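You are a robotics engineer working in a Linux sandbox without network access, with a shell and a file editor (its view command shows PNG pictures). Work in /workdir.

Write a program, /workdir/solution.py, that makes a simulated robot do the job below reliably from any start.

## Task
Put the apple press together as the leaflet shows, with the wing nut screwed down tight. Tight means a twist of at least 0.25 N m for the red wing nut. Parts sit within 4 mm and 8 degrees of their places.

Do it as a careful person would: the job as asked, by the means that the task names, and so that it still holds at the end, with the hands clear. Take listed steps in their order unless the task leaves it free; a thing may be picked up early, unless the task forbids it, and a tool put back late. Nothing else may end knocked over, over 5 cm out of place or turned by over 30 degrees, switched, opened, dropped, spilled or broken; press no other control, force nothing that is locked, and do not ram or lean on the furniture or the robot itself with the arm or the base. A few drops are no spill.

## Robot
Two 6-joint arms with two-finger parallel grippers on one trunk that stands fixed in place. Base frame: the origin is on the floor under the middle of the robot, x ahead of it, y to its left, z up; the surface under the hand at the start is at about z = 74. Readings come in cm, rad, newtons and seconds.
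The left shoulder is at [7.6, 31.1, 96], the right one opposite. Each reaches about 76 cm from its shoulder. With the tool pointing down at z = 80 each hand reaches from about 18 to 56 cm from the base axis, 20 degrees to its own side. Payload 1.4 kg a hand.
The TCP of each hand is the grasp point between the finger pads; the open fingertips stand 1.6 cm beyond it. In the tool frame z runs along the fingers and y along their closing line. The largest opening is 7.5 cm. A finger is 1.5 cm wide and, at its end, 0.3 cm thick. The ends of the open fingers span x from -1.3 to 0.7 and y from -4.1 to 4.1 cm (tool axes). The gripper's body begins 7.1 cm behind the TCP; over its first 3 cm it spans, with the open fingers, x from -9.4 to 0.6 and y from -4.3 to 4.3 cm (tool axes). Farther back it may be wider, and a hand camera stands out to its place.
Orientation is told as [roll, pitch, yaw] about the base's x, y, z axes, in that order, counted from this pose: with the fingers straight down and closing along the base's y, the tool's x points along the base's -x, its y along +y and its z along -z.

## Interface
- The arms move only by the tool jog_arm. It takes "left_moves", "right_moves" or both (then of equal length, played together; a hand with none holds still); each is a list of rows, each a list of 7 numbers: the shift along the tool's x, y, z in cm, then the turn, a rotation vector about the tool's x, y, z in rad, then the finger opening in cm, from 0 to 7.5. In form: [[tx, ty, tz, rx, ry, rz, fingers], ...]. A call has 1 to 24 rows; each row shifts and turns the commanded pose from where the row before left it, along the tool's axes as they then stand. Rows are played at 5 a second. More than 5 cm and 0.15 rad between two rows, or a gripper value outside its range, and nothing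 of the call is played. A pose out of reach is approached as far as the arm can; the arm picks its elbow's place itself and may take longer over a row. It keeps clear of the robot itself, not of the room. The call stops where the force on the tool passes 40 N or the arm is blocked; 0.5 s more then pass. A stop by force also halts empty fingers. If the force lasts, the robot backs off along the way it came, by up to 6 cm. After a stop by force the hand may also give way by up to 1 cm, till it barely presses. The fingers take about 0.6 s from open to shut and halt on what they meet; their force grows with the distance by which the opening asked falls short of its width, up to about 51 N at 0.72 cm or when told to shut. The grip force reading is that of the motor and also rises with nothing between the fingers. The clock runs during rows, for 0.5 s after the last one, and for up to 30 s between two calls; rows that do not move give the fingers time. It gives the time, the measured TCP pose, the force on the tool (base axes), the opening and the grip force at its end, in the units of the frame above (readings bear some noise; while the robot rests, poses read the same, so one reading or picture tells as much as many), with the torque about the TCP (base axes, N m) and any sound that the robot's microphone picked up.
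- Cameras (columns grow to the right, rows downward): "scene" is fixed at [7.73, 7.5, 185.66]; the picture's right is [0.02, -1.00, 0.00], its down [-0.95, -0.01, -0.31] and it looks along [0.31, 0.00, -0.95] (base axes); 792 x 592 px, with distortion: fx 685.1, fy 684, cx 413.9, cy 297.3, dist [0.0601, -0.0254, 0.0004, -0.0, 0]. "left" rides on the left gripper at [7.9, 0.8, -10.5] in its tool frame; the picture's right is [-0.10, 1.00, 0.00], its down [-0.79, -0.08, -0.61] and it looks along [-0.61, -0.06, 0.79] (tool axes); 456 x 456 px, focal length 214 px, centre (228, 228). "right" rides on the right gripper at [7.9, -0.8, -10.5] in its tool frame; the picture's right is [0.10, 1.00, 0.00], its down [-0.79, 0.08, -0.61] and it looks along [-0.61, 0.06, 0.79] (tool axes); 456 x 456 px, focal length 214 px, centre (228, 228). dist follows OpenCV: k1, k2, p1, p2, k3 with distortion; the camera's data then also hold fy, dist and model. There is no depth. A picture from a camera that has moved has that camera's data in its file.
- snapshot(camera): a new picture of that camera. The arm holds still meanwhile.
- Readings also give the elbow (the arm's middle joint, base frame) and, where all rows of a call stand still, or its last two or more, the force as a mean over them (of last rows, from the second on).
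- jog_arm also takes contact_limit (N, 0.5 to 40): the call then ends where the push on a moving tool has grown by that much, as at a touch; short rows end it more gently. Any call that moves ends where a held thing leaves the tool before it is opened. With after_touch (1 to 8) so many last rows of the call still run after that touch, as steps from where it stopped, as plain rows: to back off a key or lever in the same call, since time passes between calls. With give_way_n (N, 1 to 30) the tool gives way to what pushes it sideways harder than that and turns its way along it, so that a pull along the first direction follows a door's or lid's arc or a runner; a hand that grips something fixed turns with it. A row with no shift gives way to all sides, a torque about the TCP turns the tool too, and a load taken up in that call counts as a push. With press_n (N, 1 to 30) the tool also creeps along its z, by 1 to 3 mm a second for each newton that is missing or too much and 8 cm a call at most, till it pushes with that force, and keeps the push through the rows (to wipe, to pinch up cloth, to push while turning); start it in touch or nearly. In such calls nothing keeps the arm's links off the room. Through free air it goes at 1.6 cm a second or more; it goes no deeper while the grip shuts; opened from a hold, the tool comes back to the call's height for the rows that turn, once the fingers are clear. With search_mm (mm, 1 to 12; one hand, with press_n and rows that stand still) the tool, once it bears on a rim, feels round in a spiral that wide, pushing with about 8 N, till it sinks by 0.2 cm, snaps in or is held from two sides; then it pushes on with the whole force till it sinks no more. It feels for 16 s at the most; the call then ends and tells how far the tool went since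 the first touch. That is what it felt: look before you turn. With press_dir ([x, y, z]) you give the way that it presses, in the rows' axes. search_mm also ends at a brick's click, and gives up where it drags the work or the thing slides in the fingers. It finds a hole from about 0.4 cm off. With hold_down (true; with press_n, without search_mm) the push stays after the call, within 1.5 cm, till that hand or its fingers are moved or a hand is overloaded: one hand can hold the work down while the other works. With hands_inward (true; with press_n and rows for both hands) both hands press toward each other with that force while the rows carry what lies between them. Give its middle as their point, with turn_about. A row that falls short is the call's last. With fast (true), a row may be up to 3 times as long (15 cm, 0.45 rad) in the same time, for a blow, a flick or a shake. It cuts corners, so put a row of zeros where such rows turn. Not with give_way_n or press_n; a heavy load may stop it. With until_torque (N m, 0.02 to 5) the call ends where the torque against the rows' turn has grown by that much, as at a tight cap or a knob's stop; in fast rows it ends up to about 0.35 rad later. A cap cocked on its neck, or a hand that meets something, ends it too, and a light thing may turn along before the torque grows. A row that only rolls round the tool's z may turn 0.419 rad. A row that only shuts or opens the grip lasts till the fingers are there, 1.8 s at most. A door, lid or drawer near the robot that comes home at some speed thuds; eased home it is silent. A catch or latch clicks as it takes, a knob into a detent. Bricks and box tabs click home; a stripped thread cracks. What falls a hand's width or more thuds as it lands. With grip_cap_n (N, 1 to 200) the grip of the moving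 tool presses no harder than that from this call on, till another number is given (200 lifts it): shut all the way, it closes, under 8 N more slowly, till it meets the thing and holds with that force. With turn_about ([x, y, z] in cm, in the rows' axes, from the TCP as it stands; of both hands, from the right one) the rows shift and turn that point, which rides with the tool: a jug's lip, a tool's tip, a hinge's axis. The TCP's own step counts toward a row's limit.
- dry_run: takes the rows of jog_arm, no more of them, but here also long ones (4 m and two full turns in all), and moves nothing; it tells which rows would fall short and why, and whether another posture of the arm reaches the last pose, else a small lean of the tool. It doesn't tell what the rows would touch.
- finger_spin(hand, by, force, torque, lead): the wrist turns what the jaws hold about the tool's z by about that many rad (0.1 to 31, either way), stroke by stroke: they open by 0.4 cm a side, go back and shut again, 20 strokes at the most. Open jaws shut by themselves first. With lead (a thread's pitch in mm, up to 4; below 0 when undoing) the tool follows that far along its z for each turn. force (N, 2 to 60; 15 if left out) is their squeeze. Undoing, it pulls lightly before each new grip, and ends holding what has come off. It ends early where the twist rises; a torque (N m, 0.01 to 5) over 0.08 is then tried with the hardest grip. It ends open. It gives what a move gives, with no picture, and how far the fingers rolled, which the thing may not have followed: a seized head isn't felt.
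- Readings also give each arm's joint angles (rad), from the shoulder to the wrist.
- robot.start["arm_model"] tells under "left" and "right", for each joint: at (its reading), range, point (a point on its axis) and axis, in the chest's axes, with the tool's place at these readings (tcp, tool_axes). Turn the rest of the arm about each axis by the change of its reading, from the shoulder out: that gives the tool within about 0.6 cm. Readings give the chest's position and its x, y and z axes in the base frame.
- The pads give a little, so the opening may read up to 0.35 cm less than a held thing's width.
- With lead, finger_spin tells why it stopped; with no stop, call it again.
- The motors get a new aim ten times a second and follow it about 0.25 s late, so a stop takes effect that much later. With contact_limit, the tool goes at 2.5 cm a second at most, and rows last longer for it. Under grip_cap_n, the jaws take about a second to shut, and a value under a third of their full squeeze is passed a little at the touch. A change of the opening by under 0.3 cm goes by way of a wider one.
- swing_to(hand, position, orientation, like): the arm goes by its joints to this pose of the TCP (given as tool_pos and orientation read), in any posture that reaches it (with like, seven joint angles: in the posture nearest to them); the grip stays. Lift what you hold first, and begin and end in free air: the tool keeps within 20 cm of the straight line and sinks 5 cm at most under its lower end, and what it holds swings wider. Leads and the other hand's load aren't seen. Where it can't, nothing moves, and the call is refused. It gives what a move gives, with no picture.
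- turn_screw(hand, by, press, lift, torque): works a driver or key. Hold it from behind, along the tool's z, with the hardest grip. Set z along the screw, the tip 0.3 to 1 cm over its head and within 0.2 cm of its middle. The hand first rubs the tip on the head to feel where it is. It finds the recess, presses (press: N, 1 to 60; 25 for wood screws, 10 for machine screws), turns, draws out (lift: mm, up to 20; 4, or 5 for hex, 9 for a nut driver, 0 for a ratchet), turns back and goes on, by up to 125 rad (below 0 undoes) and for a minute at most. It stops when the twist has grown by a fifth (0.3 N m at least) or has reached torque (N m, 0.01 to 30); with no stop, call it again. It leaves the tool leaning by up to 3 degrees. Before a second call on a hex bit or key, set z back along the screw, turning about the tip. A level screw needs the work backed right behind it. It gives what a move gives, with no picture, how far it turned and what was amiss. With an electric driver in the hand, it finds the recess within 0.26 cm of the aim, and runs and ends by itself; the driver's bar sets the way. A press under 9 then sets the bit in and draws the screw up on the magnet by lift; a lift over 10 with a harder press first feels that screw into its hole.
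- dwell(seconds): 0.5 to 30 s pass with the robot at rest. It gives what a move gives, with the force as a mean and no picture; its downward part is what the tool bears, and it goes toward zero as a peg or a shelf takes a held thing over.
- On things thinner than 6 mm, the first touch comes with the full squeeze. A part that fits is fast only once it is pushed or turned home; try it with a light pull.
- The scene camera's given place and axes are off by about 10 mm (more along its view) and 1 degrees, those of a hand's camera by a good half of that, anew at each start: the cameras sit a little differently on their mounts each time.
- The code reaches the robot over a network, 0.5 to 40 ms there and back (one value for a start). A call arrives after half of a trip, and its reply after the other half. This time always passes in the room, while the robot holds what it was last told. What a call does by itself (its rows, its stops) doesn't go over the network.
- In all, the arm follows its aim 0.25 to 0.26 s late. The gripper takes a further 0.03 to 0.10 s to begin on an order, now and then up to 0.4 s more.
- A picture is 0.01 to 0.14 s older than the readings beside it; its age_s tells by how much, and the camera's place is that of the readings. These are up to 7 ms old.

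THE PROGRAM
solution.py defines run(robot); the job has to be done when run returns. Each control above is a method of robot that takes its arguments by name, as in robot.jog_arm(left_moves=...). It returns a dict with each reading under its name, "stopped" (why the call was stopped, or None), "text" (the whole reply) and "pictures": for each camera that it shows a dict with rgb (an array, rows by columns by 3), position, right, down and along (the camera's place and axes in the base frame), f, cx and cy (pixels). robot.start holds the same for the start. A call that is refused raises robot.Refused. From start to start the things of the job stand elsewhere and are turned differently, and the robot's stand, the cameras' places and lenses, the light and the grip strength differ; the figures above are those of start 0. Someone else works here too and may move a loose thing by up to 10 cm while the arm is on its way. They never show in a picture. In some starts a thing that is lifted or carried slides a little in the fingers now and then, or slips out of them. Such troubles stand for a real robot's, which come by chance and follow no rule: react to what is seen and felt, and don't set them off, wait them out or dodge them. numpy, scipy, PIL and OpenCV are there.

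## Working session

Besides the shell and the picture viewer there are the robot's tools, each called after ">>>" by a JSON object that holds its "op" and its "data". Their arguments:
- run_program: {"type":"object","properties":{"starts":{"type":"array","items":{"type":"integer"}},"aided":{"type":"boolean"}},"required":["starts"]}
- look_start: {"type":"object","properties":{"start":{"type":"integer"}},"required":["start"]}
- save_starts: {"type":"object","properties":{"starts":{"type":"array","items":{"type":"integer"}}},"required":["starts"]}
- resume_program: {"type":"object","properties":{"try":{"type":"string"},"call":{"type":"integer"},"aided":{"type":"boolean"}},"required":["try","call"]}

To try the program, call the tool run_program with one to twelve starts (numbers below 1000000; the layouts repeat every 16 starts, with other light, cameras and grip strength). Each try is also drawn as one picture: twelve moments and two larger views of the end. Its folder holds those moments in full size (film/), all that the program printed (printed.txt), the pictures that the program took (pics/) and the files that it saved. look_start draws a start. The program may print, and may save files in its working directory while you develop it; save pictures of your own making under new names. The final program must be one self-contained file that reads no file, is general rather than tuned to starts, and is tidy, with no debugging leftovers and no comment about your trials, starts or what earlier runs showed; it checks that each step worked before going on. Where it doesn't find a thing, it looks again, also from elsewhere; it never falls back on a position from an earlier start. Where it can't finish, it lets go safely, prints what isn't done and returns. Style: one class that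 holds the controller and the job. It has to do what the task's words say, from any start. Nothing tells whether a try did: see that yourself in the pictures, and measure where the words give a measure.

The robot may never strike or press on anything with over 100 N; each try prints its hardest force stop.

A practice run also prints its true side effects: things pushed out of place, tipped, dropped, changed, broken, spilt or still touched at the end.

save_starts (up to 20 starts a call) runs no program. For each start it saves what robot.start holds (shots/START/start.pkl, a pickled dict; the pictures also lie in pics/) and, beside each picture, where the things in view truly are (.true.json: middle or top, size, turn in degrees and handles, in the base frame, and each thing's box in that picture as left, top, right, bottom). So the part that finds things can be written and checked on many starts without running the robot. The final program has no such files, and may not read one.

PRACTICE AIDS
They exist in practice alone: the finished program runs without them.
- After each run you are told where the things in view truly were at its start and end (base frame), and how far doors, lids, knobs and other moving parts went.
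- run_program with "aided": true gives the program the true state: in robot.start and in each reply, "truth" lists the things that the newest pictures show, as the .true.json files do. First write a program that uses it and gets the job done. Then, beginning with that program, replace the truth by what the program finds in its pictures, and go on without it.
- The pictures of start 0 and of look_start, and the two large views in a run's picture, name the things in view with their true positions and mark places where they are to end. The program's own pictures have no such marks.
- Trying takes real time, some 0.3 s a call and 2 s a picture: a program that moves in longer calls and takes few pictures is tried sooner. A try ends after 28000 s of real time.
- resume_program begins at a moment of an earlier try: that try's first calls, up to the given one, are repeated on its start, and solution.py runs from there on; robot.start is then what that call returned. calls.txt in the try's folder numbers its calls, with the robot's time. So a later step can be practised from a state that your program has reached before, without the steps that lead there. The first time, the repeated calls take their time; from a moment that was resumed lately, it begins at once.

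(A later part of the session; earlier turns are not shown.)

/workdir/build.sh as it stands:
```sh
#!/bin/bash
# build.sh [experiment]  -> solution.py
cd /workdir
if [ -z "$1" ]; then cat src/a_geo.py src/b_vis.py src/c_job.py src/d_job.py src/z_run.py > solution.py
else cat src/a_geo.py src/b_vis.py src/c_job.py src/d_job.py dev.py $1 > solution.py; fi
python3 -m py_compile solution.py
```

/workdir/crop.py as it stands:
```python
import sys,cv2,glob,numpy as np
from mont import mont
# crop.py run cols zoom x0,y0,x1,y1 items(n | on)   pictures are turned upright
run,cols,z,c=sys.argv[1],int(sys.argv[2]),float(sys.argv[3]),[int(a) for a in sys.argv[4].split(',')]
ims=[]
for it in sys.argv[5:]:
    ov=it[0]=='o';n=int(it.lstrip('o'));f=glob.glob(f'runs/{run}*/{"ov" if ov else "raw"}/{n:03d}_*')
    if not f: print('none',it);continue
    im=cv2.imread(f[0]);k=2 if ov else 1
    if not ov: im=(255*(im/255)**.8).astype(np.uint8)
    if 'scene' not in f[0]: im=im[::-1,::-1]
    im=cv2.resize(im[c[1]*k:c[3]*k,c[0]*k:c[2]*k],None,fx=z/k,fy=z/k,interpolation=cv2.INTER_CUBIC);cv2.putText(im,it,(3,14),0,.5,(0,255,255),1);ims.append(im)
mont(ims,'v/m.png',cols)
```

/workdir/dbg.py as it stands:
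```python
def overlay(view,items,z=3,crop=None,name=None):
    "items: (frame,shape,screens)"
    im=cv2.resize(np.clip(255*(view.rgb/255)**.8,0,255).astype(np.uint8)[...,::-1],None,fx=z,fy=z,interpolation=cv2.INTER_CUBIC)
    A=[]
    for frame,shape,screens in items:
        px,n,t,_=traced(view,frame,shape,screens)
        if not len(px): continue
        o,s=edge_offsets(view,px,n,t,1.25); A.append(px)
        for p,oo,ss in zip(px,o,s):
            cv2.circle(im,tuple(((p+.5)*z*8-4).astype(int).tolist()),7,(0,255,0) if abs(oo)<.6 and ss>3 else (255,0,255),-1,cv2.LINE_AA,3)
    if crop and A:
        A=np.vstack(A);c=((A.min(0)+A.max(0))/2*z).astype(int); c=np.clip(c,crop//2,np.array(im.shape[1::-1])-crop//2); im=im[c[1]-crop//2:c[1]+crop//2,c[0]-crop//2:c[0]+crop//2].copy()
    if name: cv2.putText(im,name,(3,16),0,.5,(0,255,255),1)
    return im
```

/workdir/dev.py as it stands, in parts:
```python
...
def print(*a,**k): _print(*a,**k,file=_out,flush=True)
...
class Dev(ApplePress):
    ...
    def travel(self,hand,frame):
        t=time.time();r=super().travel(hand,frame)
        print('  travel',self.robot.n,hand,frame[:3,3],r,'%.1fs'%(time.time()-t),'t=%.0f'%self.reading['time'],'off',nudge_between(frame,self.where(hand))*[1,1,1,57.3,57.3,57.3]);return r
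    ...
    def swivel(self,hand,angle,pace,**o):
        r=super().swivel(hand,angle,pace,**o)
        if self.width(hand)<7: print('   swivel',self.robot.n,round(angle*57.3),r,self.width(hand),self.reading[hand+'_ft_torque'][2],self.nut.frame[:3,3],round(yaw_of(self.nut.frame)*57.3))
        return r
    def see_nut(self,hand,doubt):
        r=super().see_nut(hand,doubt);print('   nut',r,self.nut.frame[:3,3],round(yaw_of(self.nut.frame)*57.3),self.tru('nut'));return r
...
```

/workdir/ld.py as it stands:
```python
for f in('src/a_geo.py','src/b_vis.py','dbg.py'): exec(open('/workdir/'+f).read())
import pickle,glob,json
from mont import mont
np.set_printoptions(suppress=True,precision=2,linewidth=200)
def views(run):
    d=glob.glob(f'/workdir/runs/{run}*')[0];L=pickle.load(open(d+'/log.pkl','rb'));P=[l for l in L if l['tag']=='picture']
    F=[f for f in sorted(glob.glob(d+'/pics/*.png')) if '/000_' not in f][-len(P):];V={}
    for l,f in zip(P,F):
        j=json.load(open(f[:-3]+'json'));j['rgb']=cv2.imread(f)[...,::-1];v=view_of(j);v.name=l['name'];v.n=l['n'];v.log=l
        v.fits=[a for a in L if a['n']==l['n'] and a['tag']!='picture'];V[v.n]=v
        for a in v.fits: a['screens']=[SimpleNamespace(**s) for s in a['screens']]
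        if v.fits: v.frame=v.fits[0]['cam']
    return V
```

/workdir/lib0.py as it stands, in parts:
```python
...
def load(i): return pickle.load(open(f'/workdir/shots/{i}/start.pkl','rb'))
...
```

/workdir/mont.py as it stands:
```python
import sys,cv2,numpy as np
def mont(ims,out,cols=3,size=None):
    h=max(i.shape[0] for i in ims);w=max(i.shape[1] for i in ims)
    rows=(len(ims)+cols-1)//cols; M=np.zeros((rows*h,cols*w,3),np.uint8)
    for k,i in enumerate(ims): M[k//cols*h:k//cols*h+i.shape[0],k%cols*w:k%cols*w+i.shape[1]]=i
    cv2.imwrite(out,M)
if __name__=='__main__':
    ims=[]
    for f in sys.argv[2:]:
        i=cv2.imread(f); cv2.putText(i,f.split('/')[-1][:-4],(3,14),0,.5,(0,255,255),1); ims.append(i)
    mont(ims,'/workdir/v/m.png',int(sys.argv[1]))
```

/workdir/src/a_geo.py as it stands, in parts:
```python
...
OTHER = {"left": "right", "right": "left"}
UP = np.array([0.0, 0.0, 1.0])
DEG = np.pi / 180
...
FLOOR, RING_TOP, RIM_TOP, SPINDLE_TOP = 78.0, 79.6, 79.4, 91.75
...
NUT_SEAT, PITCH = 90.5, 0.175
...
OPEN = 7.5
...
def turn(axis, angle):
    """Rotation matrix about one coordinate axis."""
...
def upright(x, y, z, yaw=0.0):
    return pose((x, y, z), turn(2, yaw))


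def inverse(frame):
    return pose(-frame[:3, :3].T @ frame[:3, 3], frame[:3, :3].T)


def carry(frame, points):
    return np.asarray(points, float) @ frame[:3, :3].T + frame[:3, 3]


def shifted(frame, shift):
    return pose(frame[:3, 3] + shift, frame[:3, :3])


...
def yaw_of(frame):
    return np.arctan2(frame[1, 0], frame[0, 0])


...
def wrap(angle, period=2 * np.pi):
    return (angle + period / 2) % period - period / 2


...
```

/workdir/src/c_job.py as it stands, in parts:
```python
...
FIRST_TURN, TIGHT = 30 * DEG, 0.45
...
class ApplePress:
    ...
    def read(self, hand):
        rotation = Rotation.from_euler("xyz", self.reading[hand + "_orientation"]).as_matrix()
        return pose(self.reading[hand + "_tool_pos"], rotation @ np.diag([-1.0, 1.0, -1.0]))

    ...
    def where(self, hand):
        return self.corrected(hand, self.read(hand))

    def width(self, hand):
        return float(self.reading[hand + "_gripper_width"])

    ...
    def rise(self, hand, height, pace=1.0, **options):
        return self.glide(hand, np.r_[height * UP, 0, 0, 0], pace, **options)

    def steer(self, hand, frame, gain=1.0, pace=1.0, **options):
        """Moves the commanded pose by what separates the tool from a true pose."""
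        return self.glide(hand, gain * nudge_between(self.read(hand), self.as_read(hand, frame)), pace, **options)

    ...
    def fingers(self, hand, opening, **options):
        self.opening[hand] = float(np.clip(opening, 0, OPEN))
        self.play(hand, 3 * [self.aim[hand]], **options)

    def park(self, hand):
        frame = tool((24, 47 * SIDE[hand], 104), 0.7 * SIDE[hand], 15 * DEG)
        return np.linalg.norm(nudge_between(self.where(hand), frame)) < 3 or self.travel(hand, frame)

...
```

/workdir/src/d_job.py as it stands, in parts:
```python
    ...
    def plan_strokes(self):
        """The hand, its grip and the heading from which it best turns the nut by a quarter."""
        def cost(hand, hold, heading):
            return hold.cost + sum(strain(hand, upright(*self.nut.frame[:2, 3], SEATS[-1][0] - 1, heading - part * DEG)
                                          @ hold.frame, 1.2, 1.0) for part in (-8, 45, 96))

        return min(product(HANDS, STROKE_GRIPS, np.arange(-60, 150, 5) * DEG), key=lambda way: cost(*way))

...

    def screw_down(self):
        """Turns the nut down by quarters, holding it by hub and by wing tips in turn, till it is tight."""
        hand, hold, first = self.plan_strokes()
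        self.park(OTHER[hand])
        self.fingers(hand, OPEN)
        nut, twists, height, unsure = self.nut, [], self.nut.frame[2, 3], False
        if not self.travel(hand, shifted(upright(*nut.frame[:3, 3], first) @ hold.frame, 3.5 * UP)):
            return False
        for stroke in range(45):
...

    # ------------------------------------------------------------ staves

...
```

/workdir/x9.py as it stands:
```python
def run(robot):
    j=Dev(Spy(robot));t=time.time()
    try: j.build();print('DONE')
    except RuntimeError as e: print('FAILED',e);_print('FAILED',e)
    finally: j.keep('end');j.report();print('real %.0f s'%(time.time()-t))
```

```bash
cd /workdir
python3 - <<'E'
s=open('src/d_job.py').read()
a=s.index('    def screw_down(self):');b=s.index('    # ------------------------------------------------------------ staves')
s=s[:a]+'''    def stroke(self, hand, angle, twists):
        """Turns the gripped nut; once it bears, in small steps with the twist read at rest. Tells whether it is tight."""
        nut, before = self.nut, yaw_of(self.where(hand))
        running = np.median(twists or [0.1])
        pace = 7 * DEG if nut.frame[2, 3] > NUT_SEAT + 0.12 else 3 * DEG
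        free = self.swivel(hand, -angle, pace, until_torque=0.3)
        twist = self.reading[hand + "_ft_torque"][2]
        if free and twist < running + 0.15:
            twists.append(twist)
        for _ in range(0 if free else 60):
            if twist > running + TIGHT or wrap(before - yaw_of(self.where(hand))) > angle:
                break
            self.swivel(hand, -2 * DEG, DEG)
            twist = self.reading[hand + "_ft_torque"][2]
        turned = wrap(yaw_of(self.where(hand)) - before)
        nut.frame = nut.frame @ upright(0, 0, PITCH * turned / (2 * np.pi), turned)
        return twist > running + TIGHT

    def screw_down(self):
        """Turns the nut down by quarters, holding it by hub and by wing tips in turn, till it is tight."""
        hand, hold, first = self.plan_strokes()
        self.park(OTHER[hand])
        self.fingers(hand, OPEN)
        nut, twists, unsure, tight = self.nut, [], False, False
        if not self.travel(hand, shifted(upright(*nut.frame[:3, 3], first) @ hold.frame, 3.5 * UP)):
            return False
        for count in range(45):
            heading = first + 5 * DEG - (first + 5 * DEG - yaw_of(nut.frame)) % (np.pi / 2)
            frame = upright(*nut.frame[:3, 3], heading) @ hold.frame
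            self.swivel(hand, wrap(yaw_of(frame) - yaw_of(self.where(hand))), 7 * DEG)
            self.steer(hand, frame, 0.8)
            by_hub = abs(wrap(heading - yaw_of(nut.frame), np.pi)) < 1
            if unsure or count % 4 < 2 and by_hub or nut.frame[2, 3] < NUT_SEAT + 0.03:
                self.see_nut(hand, 0.6 if unsure else 0.1)
                unsure = abs(wrap(heading - yaw_of(nut.frame), np.pi / 2)) > 6 * DEG
                if unsure:
                    continue
            self.fingers(hand, 0)
            unsure = abs(self.width(hand) - (2.5 if by_hub else 5.95)) > 0.2
            tight = not unsure and self.stroke(hand, heading - first + 91 * DEG, twists)
            self.fingers(hand, OPEN)
            if tight:
                break
        self.rise(hand, 4.0)
        return tight and nut.frame[2, 3] < NUT_SEAT + 0.2

'''+s[b:]
open('src/d_job.py','w').write(s)
s=open('dev.py').read()
s=s.replace('''    def see_nut(''','''    def fingers(self,hand,opening,**o):
        super().fingers(hand,opening,**o)
        if not opening and self.nut.done and abs(self.width(hand)-2.45)>.1 and abs(self.width(hand)-5.93)>.1: print('   shut',self.robot.n,self.width(hand),self.reading[hand+'_grip_force'])
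    def see_nut(''')
open('dev.py','w').write(s)
E
sed -n '574,584p' runs/017*/calls.txt | tr '\n' ';'; ./build.sh x9.py
```

```text
574 1008.2 s jog_arm;575 1009.1 s jog_arm;576 1009.2 s snapshot;577 1010.9 s jog_arm;578 1012.2 s jog_arm;579 1013.0 s jog_arm;580 1013.9 s jog_arm;581 1013.9 s snapshot;582 1018.5 s jog_arm;583 1022.6 s jog_arm;584 1024.2 s jog_arm;
```

>>> {"op": "run_program", "data": {"starts": [3,4,6,12], "aided": true}}

```text
start 3: the program crashed; ended at 728 s after 472 calls; force stops 0; side effects: none; picture: runs/018_start3/film.png
truly, at the start (base frame, cm): beech stave middle [38.4, 32.6, 80.0], turned -84.0 degrees; beech stave middle [38.8, 28.4, 80.0], turned -84.0 degrees; beech stave middle [39.3, 24.3, 80.0], turned -84.0 degrees; beech stave middle [39.7, 20.1, 80.0], turned -84.0 degrees; beech stave middle [40.2, 15.9, 80.0], turned -84.0 degrees; beech stave middle [32.4, 32.0, 80.0], turned -84.0 degrees; beech stave middle [32.9, 27.8, 80.0], turned -84.0 degrees; beech stave middle [33.3, 23.6, 80.0], turned -84.0 degrees; beech stave middle [33.7, 19.5, 80.0], turned -84.0 degrees; beech stave middle [34.2, 15.3, 80.0], turned -84.0 degrees; steel hoop middle [52.8, 29.5, 74.9], turned -100.0 degrees; round pressing plate middle [48.3, -35.9, 76.1], turned 1.0 degrees; spacer block middle [31.9, -23.0, 75.7], turned -172.0 degrees; spacer block middle [29.9, -9.6, 75.7], turned 87.0 degrees; brass thrust collar middle [36.3, -30.0, 74.6], turned 179.0 degrees; red wing nut middle [53.9, -19.1, 75.5], turned 112.0 degrees
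truly, at the end (base frame, cm): beech stave middle [42.9, 9.3, 74.6], turned 173.0 degrees; beech stave middle [44.1, -1.7, 83.0], turned 162.0 degrees; beech stave middle [55.1, -5.3, 83.0], turned -18.0 degrees; beech stave middle [55.1, -1.7, 83.0], turned -162.0 degrees; beech stave middle [53.0, 1.2, 83.0], turned -126.0 degrees; beech stave middle [49.5, 2.3, 83.0], turned -91.0 degrees; beech stave middle [36.2, -19.1, 74.6], turned -90.0 degrees; beech stave middle [49.5, -9.4, 83.0], turned -90.0 degrees; beech stave middle [46.1, -8.1, 83.0], turned -127.0 degrees; beech stave middle [52.9, -8.2, 83.0], turned -54.0 degrees; steel hoop middle [49.7, -3.5, 87.3], turned -79.0 degrees; round pressing plate middle [49.4, -3.5, 80.1], turned 21.0 degrees; spacer block middle [31.9, -23.0, 75.7], turned -172.0 degrees; spacer block middle [49.6, -3.5, 84.0], turned 87.0 degrees; red wing nut middle [53.9, -19.1, 75.5], turned 112.0 degrees; green press base middle [48.2, -3.5, 82.9], turned -90.0 degrees
Traceback (most recent call last):
  File "solution.py", line 1454, in run
    try: j.build();print('DONE')
         ~~~~~~~^^
  File "solution.py", line 1354, in build
    self.persist(self.set_part, part)
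    ~~~~~~~~~~~~^^^^^^^^^^^^^^^^^^^^^
  File "solution.py", line 1440, in persist
    return super().persist(step,*things)
           ~~~~~~~~~~~~~~~^^^^^^^^^^^^^^
  File "solution.py", line 1344, in persist
    if step(*things):
       ~~~~^^^^^^^^^
  File "solution.py", line 1183, in set_part
    seat, entry = SEATS[self.parts.index(thing)]
                        ~~~~~~~~~~~~~~~~^^^^^^^
ValueError: The truth value of an array with more than one element is ambiguous. Use a.any() or a.all()

start 4: the program crashed; ended at 837 s after 499 calls; force stops 0; side effects: none; picture: runs/018_start4/film.png
truly, at the start (base frame, cm): beech stave middle [50.9, 32.3, 80.0], turned -93.0 degrees; beech stave middle [50.7, 28.1, 80.0], turned -93.0 degrees; beech stave middle [50.4, 23.9, 80.0], turned -93.0 degrees; beech stave middle [50.2, 19.7, 80.0], turned -93.0 degrees; beech stave middle [50.0, 15.6, 80.0], turned -93.0 degrees; beech stave middle [44.9, 32.7, 80.0], turned -93.0 degrees; beech stave middle [44.7, 28.5, 80.0], turned -93.0 degrees; beech stave middle [44.4, 24.3, 80.0], turned -93.0 degrees; beech stave middle [44.2, 20.1, 80.0], turned -93.0 degrees; beech stave middle [44.0, 15.9, 80.0], turned -93.0 degrees; steel hoop middle [64.7, 20.0, 74.9], turned -160.0 degrees; round pressing plate middle [68.9, -27.3, 76.1], turned -180.0 degrees; spacer block middle [47.4, -30.4, 75.7], turned -110.0 degrees; spacer block middle [59.3, -18.1, 75.7], turned 12.0 degrees; brass thrust collar middle [48.7, -19.4, 74.6], turned -131.0 degrees; red wing nut middle [40.3, -5.2, 75.5], turned -161.0 degrees
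truly, at the end (base frame, cm): beech stave middle [59.5, -9.4, 83.0], turned -90.0 degrees; beech stave middle [54.0, -5.2, 83.0], turned -162.0 degrees; beech stave middle [62.9, 1.2, 83.0], turned -125.0 degrees; beech stave middle [59.5, 2.2, 83.0], turned -90.0 degrees; beech stave middle [65.0, -5.3, 83.0], turned -18.0 degrees; beech stave middle [56.1, 1.2, 83.0], turned 126.0 degrees; beech stave middle [70.7, 3.7, 74.6], turned -117.0 degrees; beech stave middle [63.0, -8.2, 83.0], turned -54.0 degrees; beech stave middle [54.1, -1.7, 83.0], turned -18.0 degrees; steel hoop middle [59.7, -3.5, 87.4], turned -158.0 degrees; round pressing plate middle [59.5, -3.5, 80.1], turned -164.0 degrees; spacer block middle [48.1, -23.5, 77.0], turned -128.0 degrees; spacer block middle [59.6, -3.5, 84.0], turned -1.0 degrees; brass thrust collar middle [48.7, -19.4, 74.6], turned -131.0 degrees; red wing nut middle [40.3, -5.2, 75.5], turned -161.0 degrees; green press base middle [58.2, -3.5, 82.9], turned -90.0 degrees
Traceback (most recent call last):
  File "solution.py", line 1454, in run
    try: j.build();print('DONE')
         ~~~~~~~^^
  File "solution.py", line 1354, in build
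    self.persist(self.set_part, part)
    ~~~~~~~~~~~~^^^^^^^^^^^^^^^^^^^^^
  File "solution.py", line 1440, in persist
    return super().persist(step,*things)
           ~~~~~~~~~~~~~~~^^^^^^^^^^^^^^
  File "solution.py", line 1344, in persist
    if step(*things):
       ~~~~^^^^^^^^^
  File "solution.py", line 1183, in set_part
    seat, entry = SEATS[self.parts.index(thing)]
                        ~~~~~~~~~~~~~~~~^^^^^^^
ValueError: The truth value of an array with more than one element is ambiguous. Use a.any() or a.all()

start 6: the program crashed; ended at 661 s after 388 calls; force stops 0; side effects: none; picture: runs/018_start6/film.png
truly, at the start (base frame, cm): beech stave middle [45.3, 43.9, 80.0], turned -100.0 degrees; beech stave middle [44.5, 39.7, 80.0], turned -100.0 degrees; beech stave middle [43.8, 35.6, 80.0], turned -100.0 degrees; beech stave middle [43.0, 31.5, 80.0], turned -100.0 degrees; beech stave middle [42.3, 27.3, 80.0], turned -100.0 degrees; beech stave middle [39.4, 45.0, 80.0], turned -100.0 degrees; beech stave middle [38.6, 40.8, 80.0], turned -100.0 degrees; beech stave middle [37.9, 36.7, 80.0], turned -100.0 degrees; beech stave middle [37.1, 32.6, 80.0], turned -100.0 degrees; beech stave middle [36.4, 28.4, 80.0], turned -100.0 degrees; steel hoop middle [64.4, 42.3, 74.9], turned -170.0 degrees; round pressing plate middle [48.5, -20.8, 76.1], turned 167.0 degrees; spacer block middle [39.5, -5.3, 75.7], turned 95.0 degrees; spacer block middle [65.6, -20.7, 75.7], turned -16.0 degrees; brass thrust collar middle [68.6, 19.3, 74.6], turned -94.0 degrees; red wing nut middle [56.2, -5.8, 75.5], turned -13.0 degrees
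truly, at the end (base frame, cm): beech stave middle [54.5, 17.3, 83.0], turned -90.0 degrees; beech stave middle [49.0, 13.3, 83.0], turned 162.0 degrees; beech stave middle [51.1, 6.8, 83.0], turned -126.0 degrees; beech stave middle [54.6, 5.7, 83.0], turned -90.0 degrees; beech stave middle [57.9, 16.1, 83.0], turned -126.0 degrees; beech stave middle [51.1, 16.2, 83.0], turned -54.0 degrees; beech stave middle [60.0, 9.7, 83.0], turned 162.0 degrees; beech stave middle [49.0, 9.7, 83.0], turned -162.0 degrees; beech stave middle [57.9, 6.9, 83.0], turned -54.0 degrees; beech stave middle [60.0, 13.2, 83.0], turned -163.0 degrees; steel hoop middle [54.3, 11.5, 87.3], turned -169.0 degrees; round pressing plate middle [54.4, 11.5, 80.1], turned 167.0 degrees; spacer block middle [54.4, 11.6, 84.0], turned 95.0 degrees; spacer block middle [65.6, -20.7, 75.7], turned -16.0 degrees; red wing nut middle [56.2, -5.8, 75.5], turned -13.0 degrees; green press base middle [53.2, 11.5, 82.9], turned -90.0 degrees
Traceback (most recent call last):
  File "solution.py", line 1454, in run
    try: j.build();print('DONE')
         ~~~~~~~^^
  File "solution.py", line 1354, in build
    self.persist(self.set_part, part)
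    ~~~~~~~~~~~~^^^^^^^^^^^^^^^^^^^^^
  File "solution.py", line 1440, in persist
    return super().persist(step,*things)
           ~~~~~~~~~~~~~~~^^^^^^^^^^^^^^
  File "solution.py", line 1344, in persist
    if step(*things):
       ~~~~^^^^^^^^^
  File "solution.py", line 1183, in set_part
    seat, entry = SEATS[self.parts.index(thing)]
                        ~~~~~~~~~~~~~~~~^^^^^^^
ValueError: The truth value of an array with more than one element is ambiguous. Use a.any() or a.all()

start 12: the program ran to its end; ended at 263 s after 97 calls; force stops 0; side effects: none; picture: runs/018_start12/film.png
truly, at the start (base frame, cm): beech stave middle [31.5, 30.9, 80.0], turned -90.0 degrees; beech stave middle [31.5, 26.7, 80.0], turned -90.0 degrees; beech stave middle [31.6, 22.5, 80.0], turned -90.0 degrees; beech stave middle [31.6, 18.3, 80.0], turned -90.0 degrees; beech stave middle [31.6, 14.1, 80.0], turned -90.0 degrees; beech stave middle [25.5, 30.8, 80.0], turned -90.0 degrees; beech stave middle [25.5, 26.6, 80.0], turned -90.0 degrees; beech stave middle [25.6, 22.4, 80.0], turned -90.0 degrees; beech stave middle [25.6, 18.2, 80.0], turned -90.0 degrees; beech stave middle [25.6, 14.0, 80.0], turned -90.0 degrees; steel hoop middle [48.7, 24.2, 74.9], turned 77.0 degrees; round pressing plate middle [33.9, -24.7, 76.1], turned -18.0 degrees; spacer block middle [39.2, -43.7, 75.7], turned 71.0 degrees; spacer block middle [47.5, -24.7, 75.7], turned -136.0 degrees; brass thrust collar middle [24.3, -24.6, 74.6], turned 58.0 degrees; red wing nut middle [58.9, 3.9, 75.5], turned 126.0 degrees
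truly, at the end (base frame, cm): beech stave middle [31.5, 30.9, 80.0], turned -90.0 degrees; beech stave middle [31.5, 26.7, 80.0], turned -90.0 degrees; beech stave middle [31.6, 22.5, 80.0], turned -90.0 degrees; beech stave middle [31.6, 18.3, 80.0], turned -90.0 degrees; beech stave middle [31.6, 14.1, 80.0], turned -90.0 degrees; beech stave middle [25.5, 30.8, 80.0], turned -90.0 degrees; beech stave middle [25.5, 26.6, 80.0], turned -90.0 degrees; beech stave middle [25.6, 22.4, 80.0], turned -90.0 degrees; beech stave middle [25.6, 18.2, 80.0], turned -90.0 degrees; beech stave middle [25.6, 14.0, 80.0], turned -90.0 degrees; steel hoop middle [48.7, 24.2, 74.9], turned 77.0 degrees; round pressing plate middle [33.9, -24.7, 76.1], turned -18.0 degrees; spacer block middle [39.2, -43.7, 75.7], turned 71.0 degrees; spacer block middle [47.5, -24.7, 75.7], turned -136.0 degrees; brass thrust collar middle [24.3, -24.6, 74.6], turned 58.0 degrees; red wing nut middle [58.9, 3.9, 75.5], turned 126.0 degrees
FAILED can't find the collar
```

```bash
cd /workdir; cat > ev.sh <<'E'
#!/bin/bash
# compact event log of a run
python3 - "$@" <<'P'
import sys,glob,re
for f in sorted(sum([glob.glob('/workdir/runs/%s*/dbg.txt'%a) for a in sys.argv[1:]],[])):
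    print('==',f.split('/')[-2]);cur=''
    for l in open(f):
        l=l.rstrip();w=l.split()
        if not w: continue
        if w[0]=='PICK':
            if cur: print(cur)
            cur='%s %s %s w%s t%s:'%(w[1],w[2],w[3][0],w[5],w[7])
        elif w[0]=='fit':
            sh=w[5].split('/')[0];tag=w[3].replace('fit_thing:','').replace('see_load','L').replace('see_base','B').split(':')[0]
            if cur and float(sh)<.62: cur+=' %s@%s=%s'%(tag,w[1],w[5])
        elif w[0]=='lower' and w[2]=='False': cur+=' x'
        elif w[0]=='picked' and w[1]=='False': cur+=' NOPICK'
        elif w[0]=='inserted': cur+=' in' if w[2]=='True' else ' NOT-IN'
        elif w[0]=='travel' and ' False ' in l: cur+=' NOTRAVEL@'+w[1]
        elif w[0]=='call': cur+=' [%s %s]'%(w[1],re.sub(r'.*\[','',l)[1:75])
        elif w[0]=='shut': cur+=' shut'+w[2]
        elif w[0] in('RECOVER','FAILED','DONE','real','NOTE'): cur+=' '+l.strip()
    print(cur)
P
E
chmod +x ev.sh; ./ev.sh 018
```

```text
== 018_start12
62 stave l w1.2 t25: rack@65=0.51/335 NOPICK RECOVER 65 t=168 hoop@67=0.21/286 hoop@67=0.35/122 hoop@67=0.21/335 collar@67=0.21/83 collar@67=0.15/83 collar@67=0.26/83 B@69=0.58/509 collar@69=0.25/69 collar@69=0.24/36 collar@69=0.25/78 collar@72=0.45/52 B@75=0.58/486 collar@75=0.31/63 collar@75=0.31/83 collar@75=0.32/43 collar@78=0.36/59 collar@78=0.32/83 collar@78=0.35/36 B@81=0.55/465 collar@81=0.34/58 collar@81=0.35/83 collar@81=0.28/83 collar@84=0.37/50 collar@84=0.34/43 B@87=0.57/319 collar@87=0.30/43 collar@87=0.32/83 collar@87=0.28/84 collar@90=0.26/32 B@93=0.58/476 collar@93=0.28/45 collar@93=0.36/55 collar@93=0.34/70 FAILED can't find the collar real 285 s
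== 018_start3
44 stave l w1.2 t25: rack@47=0.57/334 in x stave@66=0.33/80
66 stave l w1.2 t25: in
90 stave l w1.2 t25: rack@93=0.58/311 x in
122 stave l w1.2 t25: x x in x stave@166=0.60/48
166 stave l w2.8 t40: [168 heard: thud']] rack@169=0.60/232 in
189 stave r w1.2 t45: rack@195=0.58/303 in
218 stave l w1.2 t45: in
244 stave l w1.2 t40: in
268 stave l w1.2 t30: x in
301 stave l w1.2 t30: in
326 hoop l w2.4 t20: L@337=0.30/220 L@337=0.56/201 in x
352 plate r w4.0 t25: in x B@378=0.56/135 plate@378=0.30/18
378 spacer r w5.2 t25: x x x x x x x B@442=0.61/109 x B@449=0.61/108 x [463 heard: thud']] in real 958 s
== 018_start4
37 stave l w2.8 t35: rack@40=0.59/202 in
61 stave r w1.2 t65: x x in
107 stave r w1.2 t65: rack@111=0.58/140 x x in
148 stave r w1.2 t65: x in
184 stave l w1.2 t65: rack@189=0.50/151 NOPICK RECOVER 189 t=318 hoop@191=0.58/331
191 stave l w1.2 t65: rack@194=0.56/154 in
216 stave l w1.2 t45: in
241 stave l w1.2 t45: rack@245=0.56/194 in
265 stave l w1.2 t70: x x x in x
317 stave l w1.2 t45: x in
349 stave l w1.2 t45: in
370 hoop l w2.4 t40: in x
395 plate r w4.0 t45: in plate@425=0.00/0
425 spacer r w5.2 t45: [434 stopped in row 11 (right hand): the held thing left the tool; the commande] NOTRAVEL@434 NOT-IN RECOVER 434 t=687 spacer@437=0.41/122 spacer@437=0.41/122 B@439=0.61/98 spacer@439=0.38/111 spacer@439=0.45/113 spacer@439=0.46/112 spacer@442=0.34/116
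443 spacer r w5.2 t45: spacer@447=0.00/0 NOPICK RECOVER 447 t=721 spacer@450=0.39/122 spacer@450=0.39/122 spacer@452=0.44/115 spacer@452=0.41/113 spacer@452=0.28/122 spacer@455=0.34/117 spacer@455=0.42/108 spacer@458=0.40/122 spacer@458=0.33/106 spacer@458=0.34/107 spacer@461=0.31/98 spacer@461=0.39/97 spacer@464=0.31/59 spacer@464=0.43/65 spacer@464=0.42/57 spacer@467=0.33/120 spacer@467=0.38/111 spacer@470=0.55/63
471 spacer r w5.2 t45: L@483=0.57/92 in real 984 s
== 018_start6
42 stave l w1.2 t25: rack@45=0.59/456 in
66 stave l w1.2 t25: rack@69=0.53/308 in
89 stave l w2.8 t35: rack@93=0.53/201 in
114 stave l w1.2 t50: rack@117=0.52/220 NOPICK RECOVER 117 t=213
119 stave l w1.2 t20: rack@122=0.50/311 NOPICK RECOVER 122 t=227
124 stave l w1.2 t20: rack@127=0.53/314 in
149 stave l w1.2 t25: in
173 stave l w1.2 t25: rack@176=0.51/260 NOPICK RECOVER 176 t=324
178 stave l w1.2 t25: rack@181=0.51/260 NOPICK RECOVER 181 t=337
183 stave l w1.2 t25: rack@186=0.53/259 in
208 stave l w1.2 t55: in stave@232=0.59/69
232 stave l w1.2 t30: rack@236=0.57/177 in stave@257=0.57/25
257 stave l w1.2 t50: in
281 stave l w1.2 t30: in
305 hoop l w2.4 t30: in
332 plate l w4.0 t55: in B@361=0.50/48 plate@361=0.00/0
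361 spacer l w5.2 t30: in real 802 s
```

```bash
cd /workdir; sed -n '/^PICK 44/,/^PICK 66/p;/^PICK 122/,/^PICK 166/p' runs/018_start3/dbg.txt | cut -c1-170; python3 crop.py 018_start3 4 1 0,0,456,456 o47 o54 o66 o166
```

```text
PICK 44 stave left w 1.2 tilt 25 [38.1 33.  80. ]
  travel 46 left [38.1 33.  87.9] True 2.0s t=110 off [-0.06  0.06 -0.05 -0.17  0.29 -0.17]
   fit 47 left fit_thing:rack share 0.57/334 [-0.04  0.02 -0.01  0.35  0.03 -0.14] sd [0.1 0.1 0.1 0.1 0.1 0. ]
  picked True 1.12
  travel 53 left [46.14  1.74 90.23] True 7.4s t=123 off [-0.   -0.   -0.01 -0.4   0.14 -0.23]
   fit 54 left see_base share 0.83/463 [-0.02  0.01 -0.03  0.13  0.24 -0.09] sd [0.1 0.  0.1 0.  0.1 0.1]
   fit 54 left see_load:stave share 0.62/72 [ 0.22  0.08  0.01 -0.61  0.81  0.1 ] sd [0.5 0.4 0.4 0.2 0.3 0.8]
   fit 54 left see_load:stave share 0.85/68 [ 0.63  0.39 -0.19  0.4   0.27  0.3 ] sd [0.7 0.5 0.5 0.3 0.4 1.1]
   lower 17.5 True [-0.72  0.73 17.24  0.03  0.12  0.03] [3.0, -3.3, -0.2]
   lower 7.0 True [ 0.26 -0.41 12.22 -0.06 -0.26 -0.  ] [1.9, -1.1, 7.0]
  inserted 61 True
   lower -4.0 False [ 3.42  2.58  9.17  0.54 -1.39 -0.09] [-0.7, 0.1, 16.7]
   fit 66 left see_base share 0.84/466 [-0.09 -0.1   0.02 -0.05  0.22 -0.15] sd [0.1 0.  0.1 0.  0.1 0.1]
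   fit 66 left fit_thing:stave share 0.33/80 [ 0.1  -0.03 -0.23  0.44  0.14 -0.03] sd [1.2 0.9 1.1 0.4 0.5 0.6]
  check stave [([42.9, 9.3, 74.6], 173.0, 90)]
PICK 66 stave left w 1.2 tilt 25 [32.12 32.32 80.04]
PICK 122 stave left w 1.2 tilt 25 [32.61 28.31 80.08]
  travel 125 left [32.64 28.27 87.98] True 5.7s t=226 off [-0.15  0.06  0.1   0.01  0.42 -0.19]
   fit 126 left fit_thing:rack share 0.64/412 [ 0.13 -0.02  0.05  0.05 -0.36  0.04] sd [0.1 0.1 0.1 0.1 0.1 0.1]
  picked True 1.12
  travel 133 left [44.05 -4.85 90.13] True 14.1s t=243 off [ 0.04  0.05  0.09 -0.14  0.08 -0.3 ]
   fit 134 left see_base share 0.84/230 [ 0.06  0.07 -0.03 -0.2   0.18  0.18] sd [0.1 0.1 0.1 0.1 0.1 0.1]
   fit 134 left see_load:stave share 0.69/28 [ 0.05 -0.08  0.01  0.46 -0.13 -0.01] sd [0.6 1.7 0.7 0.6 0.5 0.8]
   fit 134 left see_load:stave share 0.94/25 [ 0.16 -0.52 -0.16 -0.35 -0.38  0.06] sd [0.6 1.7 0.7 0.7 0.6 1.1]
   lower 17.5 True [-0.36  0.53 18.72 -0.19 -0.    0.18] [4.8, -4.3, 0.5]
   lower 7.0 False [-0.66  0.37 12.82 -0.17 -0.05  0.09] [-2.1, 1.1, 5.5]
   fit 144 left see_base share 0.83/227 [ 0.05  0.01 -0.02 -0.17  0.21  0.09] sd [0.1 0.1 0.1 0.1 0.1 0.1]
   fit 144 left see_load:stave share 0.95/16 [-0.01 -0.03 -0.01 -0.1   0.1   0.01] sd [0.6 1.4 0.6 0.7 0.7 0.8]
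   fit 144 left see_load:stave share 0.96/16 [ 0.   -0.08 -0.03 -0.23  0.17  0.  ] sd [0.8 2.1 0.9 0.8 0.8 1.1]
   lower 17.5 True [ 0.69 -0.62 17.69 -0.18 -0.43  0.05] [5.1, -4.4, 0.2]
   lower 7.0 False [ 1.17 -0.12 12.76 -0.1  -0.18  0.12] [3.3, -1.9, 7.6]
   fit 153 left see_base share 0.82/225 [-0.06 -0.12  0.09 -0.17  0.11 -0.03] sd [0.1 0.1 0.1 0.1 0.1 0.1]
   fit 153 left see_load:stave share 0.78/40 [-0.11  0.02 -0.   -0.29  1.56 -0.07] sd [0.5 1.4 0.6 0.6 0.2 0.8]
   fit 153 left see_load:stave share 0.79/39 [-0.1  -0.02 -0.02 -0.44  1.58 -0.11] sd [0.7 2.3 1.  0.8 0.2 1.1]
   lower 17.5 True [-1.07  0.48 20.72  0.19  0.12  0.09] [-3.1, 2.6, -0.8]
   lower 7.0 True [-0.1   0.55 11.42  0.07 -0.04  0.25] [2.3, -1.8, 11.2]
  inserted 161 True
   lower -4.0 False [ 1.86 -1.87  8.43 -0.91 -0.51  0.37] [-3.0, 2.4, 21.1]
   fit 166 left see_base share 0.82/222 [ 0.02 -0.01  0.05 -0.14  0.09  0.06] sd [0.1 0.1 0.1 0.1 0.1 0.1]
   fit 166 left fit_thing:stave share 0.60/48 [-0.14  0.01 -0.29 -0.09  0.24  0.11] sd [0.5 1.6 1.  0.6 0.3 0.5]
  check stave [([43.9, -5.1, 84.6], -161.0, 4)]
PICK 166 stave left w 2.8 tilt 40 [39.14 24.8  80.09]
```

View /workdir/v/m.png

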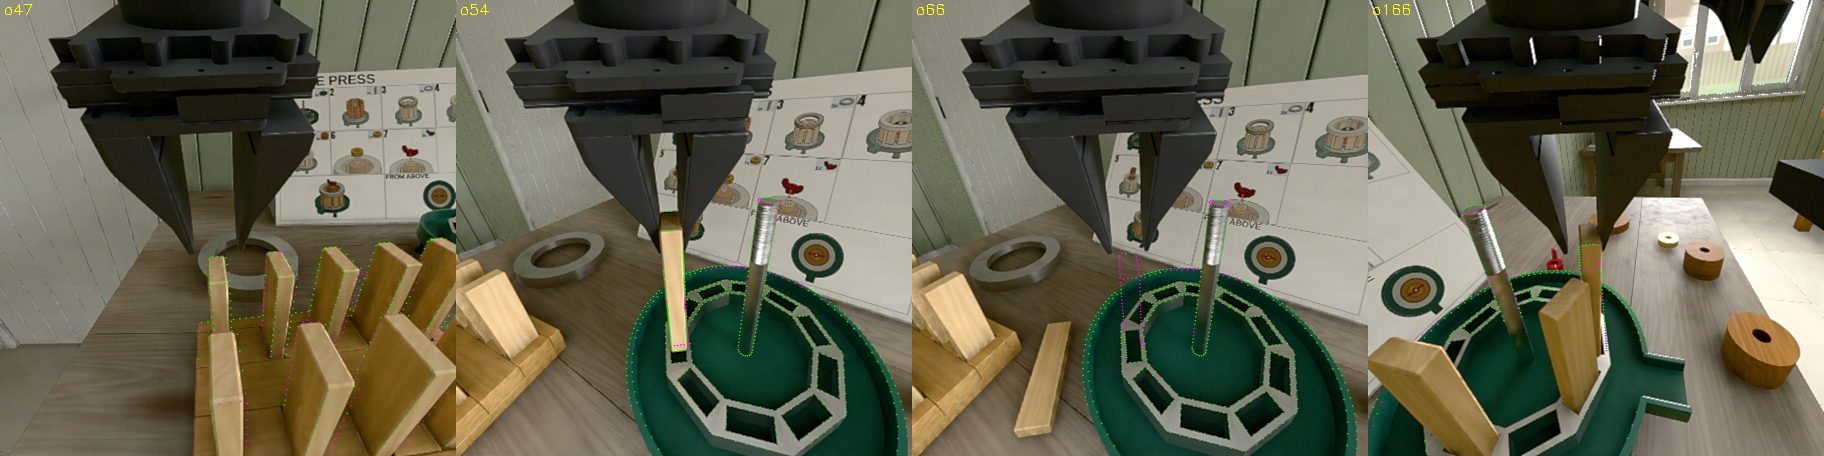

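```bash
cd /workdir; cat > an1.py <<'E'
from ld import *
import sys
B=json.load(open('bases.json'))
for run in sys.argv[1:]:
    d=glob.glob(f'runs/{run}*')[0];L=pickle.load(open(d+'/log.pkl','rb'));print('==',run)
    P={l['n']:l for l in L if l['tag']=='picture'}
    tb=[t for l in P.values() for t in (l['truth'] or []) if 'base' in t['name']][0]
    ax=np.array(tb['centre'])+[1.3,0,0];ax[2]=RING_TOP
    for n,p in P.items():
        F=[l for l in L if l['n']==n and l['tag']!='picture']
        ld=[f for f in F if f['tag'].startswith('see_load')];b=[f for f in F if f['tag']=='see_base']
        if not ld or not b: continue
        kind=ld[0]['tag'].split(':')[1];mid={'stave':0,'hoop':.95,'plate':2.15,'spacer':1.75,'collar':.6,'nut':1.5}[kind]
        rel=lambda f,cam:carry(inverse(inverse(b[0]['cam'])@b[0]['frame'])@inverse(cam)@f,(0,0,mid))
        cam=ld[0]['cam'];e=[rel(ld[0]['prior'],cam)]+[rel(f['frame'],cam) for f in ld]
        T=[t for t in p['truth'] if kind in t['name']]
        if not T: continue
        t=min(T,key=lambda t:np.linalg.norm(np.array(t['centre'])-ax-e[0]));tt=np.array(t['centre'])-ax
        v=cam[:3,2].copy();h=np.arctan2(v[1],v[0]);R=turn(2,h).T
        print(n,kind,p['name'][0],'w%.1f'%p['width'][p['name']],'tilt',t['tilt'],*[(10*R@(x-tt)).round(1) for x in e])
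E
python3 an1.py 018_start3 018_start4 018_start6
```

```text
== 018_start3Traceback (most recent call last):
  File "/workdir/an1.py", line 7, in <module>
    tb=[t for l in P.values() for t in (l['truth'] or []) if 'base' in t['name']][0]
       ~~~~~~~~~~~~~~~~~~~~~~~~~~~~~~~~~~~~~~~~~~~~~~~~~~~~~~~~~~~~~~~~~~~~~~~~~~^^^
IndexError: list index out of range
```

```bash
cd /workdir; python3 - <<'E'
import pickle
L=pickle.load(open('runs/018_start3/log.pkl','rb'))
print({t['name'] for l in L if l['tag']=='picture' for t in l['truth'] or []})
E
sed -i "s|^    tb=.*|    tb=B[str(int(d.split('start')[1])%16)]|; s|^    ax=np.array.*|    ax=np.array([round(tb[0]*2)/2,round(tb[1]*2)/2,RING_TOP])|" an1.py; python3 an1.py 018_start3 018_start4 018_start6
```

```text
{'steel hoop', 'spacer block', 'round pressing plate', 'brass thrust collar', 'red wing nut', 'beech stave'}
== 018_start3
54 stave l w1.1 tilt 1 [ 0.1  0.6 -1.7] [ 2.4  0.2 -1.6] [ 7.5  0.6 -3.6]
77 stave l w1.1 tilt 0 [-0.2  0.8 -1.8] [ 0.4  0.6 -1.4] [ 0.2  0.6 -1.2]
101 stave l w1.1 tilt 1 [-0.2 -0.2 -0.5] [ 0.9 -0.6 -0.9] [ 3.5 -0.2 -1.9]
109 stave l w1.1 tilt 1 [ 1.5 -0.3 -0.6] [ 1.2 -0.4 -0.8] [ 1.3 -0.4 -1. ]
134 stave l w1.1 tilt 1 [ 0.2  0.8 -1.5] [ 1.1  1.  -1.4] [ 5.6  1.1 -3.1]
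144 stave l w1.1 tilt 0 [ 5.2  0.7 -2.3] [ 5.4  0.5 -2.4] [ 5.9  0.5 -2.6]
153 stave l w1.1 tilt 0 [ 5.8  0.4 -2.6] [ 5.4 -0.6 -2.7] [ 5.8 -0.6 -2.8]
177 stave l w2.7 tilt 1 [-1.3  1.6  0.2] [-0.3  0.   0.5] [-3.  -0.5  0.9]
204 stave r w1.1 tilt 1 [ 0.6  1.7 -1.5] [ 2.2 -0.4 -1.3] [ 5.  -0.2 -2.9]
231 stave l w1.1 tilt 0 [ 0.4  0.6 -1.2] [ 1.   0.2 -0.2] [-0.2  0.2  1.7]
255 stave l w1.1 tilt 1 [ 0.6  0.5 -2.1] [ 0.9 -0.2 -0.8] [ 0.2 -0.2 -0.5]
279 stave l w1.1 tilt 0 [ 0.9 -0.1 -1.1] [ 0.5 -0.9 -0.5] [ 6.7  0.3 -2.5]
288 stave l w1.1 tilt 1 [ 0.5 -0.  -0.8] [-0.3 -0.1 -0.6] [-2.1  0.  -0. ]
313 stave l w1.1 tilt 0 [ 0.4  1.3 -0.7] [ 0.3  0.6 -0.3] [-0.6  0.5 -0. ]
337 hoop l w2.4 tilt 2 [-3.5  0.6 -5.8] [ 3.6  0.3 -7.2] [-0.8  1.   1. ]
364 plate r w3.8 tilt 1 [-0.2  0.8  0.2] [-0.4 -0.4 -0.2] [-0.4 -0.4 -0.2]
388 spacer r w5.1 tilt 0 [ 0.   1.3 -0.1] [ 0.2  0.2 -0.4] [ 0.3  0.2 -0.5]
395 spacer r w5.1 tilt 1 [-0.1  0.3 -0.4] [ 0.2  0.3 -0.5] [ 0.2  0.3 -0.5]
403 spacer r w5.1 tilt 1 [ 0.6  0.7 -0.4] [ 0.5  0.7 -0.4] [ 0.5  0.7 -0.4]
411 spacer r w5.1 tilt 1 [ 0.6 -0.2 -0.4] [ 0.5 -0.2 -0.4] [ 0.5 -0.2 -0.4]
419 spacer r w5.1 tilt 1 [ 1.  -0.4 -0.4] [ 1.  -0.3 -0.3] [ 1.  -0.4 -0.3]
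426 spacer r w5.1 tilt 1 [ 1.2  0.4 -0.5] [ 1.2  0.4 -0.4] [ 1.3  0.4 -0.4]
434 spacer r w5.1 tilt 0 [ 1.4 -0.1 -0.9] [ 1.3 -0.1 -0.7] [ 1.3 -0.1 -0.7]
442 spacer r w5.1 tilt 1 [ 1.7 -0.2 -1. ] [ 1.5 -0.1 -0.8] [ 1.4 -0.1 -0.8]
449 spacer r w5.1 tilt 1 [ 0.7 -0.  -0.4] [ 0.7  0.  -0.3] [ 0.7  0.  -0.3]
457 spacer r w5.1 tilt 1 [ 1.   0.2 -0.9] [ 1.1  0.2 -0.8] [ 1.1  0.2 -0.8]
== 018_start4
48 stave l w2.7 tilt 0 [-0.3 -0.9 -0.3] [ 0.6  0.  -0.1] [0.4 0.1 0. ]
75 stave r w1.1 tilt 2 [-3.4 -0.6  0.3] [-0.3  0.4  1.3] [ 1.6  0.4 -0.2]
85 stave r w1.1 tilt 1 [1.3 0.4 0.8] [ 1.   0.6 -0.1] [7.7 1.2 1.7]
94 stave r w1.1 tilt 1 [ 1.1 -0.3  0.1] [ 1.3 -0.4  0.2] [ 1.1 -0.4  0.2]
119 stave r w1.1 tilt 0 [ 1.1 -1.2 -2.1] [ 3.4  0.  -0.6] [ 2.1  0.  -0.1]
128 stave r w1.1 tilt 1 [ 3.4  0.3 -1. ] [ 3.6  0.4 -0.8] [-0.9  0.4 -1. ]
134 stave r w1.1 tilt 0 [ 3.2 -0.5 -0.8] [ 2.9 -0.5 -0.5] [ 1.6 -0.5 -0. ]
161 stave r w1.1 tilt 1 [ 0.2 -1.1 -0.4] [ 1.2 -0.6 -0.1] [ 7.7 -0.6 -3.7]
170 stave r w1.1 tilt 2 [ 1.8 -1.4 -0.1] [ 3.3 -1.1  0.3] [ 1.9 -1.1 -0.1]
202 stave l w1.1 tilt 1 [-1.1 -1.4 -0.1] [ 1.2 -0.  -0.1] [ 7.  -0.3 -3.9]
228 stave l w1.1 tilt 1 [-0.1 -1.5  0.7] [ 1.1 -0.6  0.7] [ 1.8 -0.6  0.3]
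253 stave l w1.1 tilt 1 [-0.1 -0.9 -0.9] [ 0.8  0.  -0.6] [ 1.4 -0.  -0.6]
277 stave l w1.1 tilt 1 [-1.4 -0.6 -1.4] [-1.  -0.3 -0.8] [-1.1 -0.3 -0.8]
287 stave l w1.1 tilt 2 [-0.7  0.  -0.9] [-0.7  0.  -0.5] [3.5 0.5 0.9]
293 stave l w1.1 tilt 1 [-1.2 -0.3 -0.9] [-1.7 -0.2 -1.4] [ 1.7  0.2 -0.3]
303 stave l w1.1 tilt 1 [-1.2  0.5 -1. ] [-1.6  0.5 -0.9] [-1.7  0.5 -0.8]
327 stave l w1.1 tilt 1 [-1.1 -0.6  2.4] [-0.9  0.3  2.3] [ 0.3  0.4 -0.8]
336 stave l w1.1 tilt 2 [-1.7  0.1  2.3] [-2.2  0.1  2.1] [-0.6  0.   1.2]
359 stave l w1.1 tilt 1 [-0.5 -0.2  0. ] [ 0.8  0.2 -0.3] [-3.4 -0.2 -0. ]
381 hoop l w2.4 tilt 1 [ 2.8 -0.4 -2.6] [ 0.9 -0.  -0.5] [-0.8 -0.2 -0.2]
408 plate r w3.8 tilt 3 [ 1.1 -0.8  0.1] [0.  0.4 0.5] [-0.   0.4  0.5]
483 spacer r w5.0 tilt 2 [ 0.6 -0.7  5.2] [-0.9  0.9  3.7] [0.9 0.5 0.3]
== 018_start6
53 stave l w1.1 tilt 1 [ 0.7 -1.2 -0.7] [ 0.9 -0.2 -0.8] [ 2.2 -0.2 -1.9]
76 stave l w1.1 tilt 1 [ 0.7 -0.7 -0.4] [ 0.5 -0.1 -0.3] [ 1.4 -0.  -0.7]
101 stave l w2.7 tilt 1 [-0.3 -0.2  0.3] [ 0.8  0.3 -0.3] [ 1.9  0.5 -0.6]
136 stave l w1.1 tilt 1 [-0.5 -0.9 -0.1] [-0.2 -0.4 -0.3] [ 6.   0.3 -2.8]
161 stave l w1.1 tilt 1 [-0.8 -1.4  0. ] [-1.1 -0.3  0.1] [-1.  -0.3  0. ]
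194 stave l w1.1 tilt 0 [-0.6 -0.9 -0.4] [-0.2 -0.1 -0.5] [ 0.8 -0.  -0.9]
219 stave l w1.1 tilt 1 [-0.7 -1.   0.1] [ 0.9 -0.1  0.4] [ 5.2 -0.5 -3.6]
245 stave l w1.1 tilt 0 [-1.  -1.   0.3] [-0.6  0.   0.3] [ 0.7  0.1 -0. ]
269 stave l w1.1 tilt 1 [-0.8 -0.6 -1. ] [ 0.6  0.1 -0.2] [ 1.4  0.1 -0.3]
291 stave l w1.1 tilt 0 [-1.3 -0.3  0.3] [0.3 0.5 0.3] [ 2.1  0.5 -0.9]
316 hoop l w2.4 tilt 2 [-1.7 -0.6 -4.1] [ 1.3 -1.   0.1] [ 1.3 -1.   0.1]
343 plate l w4.0 tilt 2 [-0.8 -0.8  0.1] [ 0.8 -0.2 -0. ] [ 0.8 -0.2 -0.1]
371 spacer l w5.1 tilt 1 [ 0.5 -0.6 -0.9] [ 0.4 -0.2 -0.2] [ 0.3 -0.2 -0.2]
```

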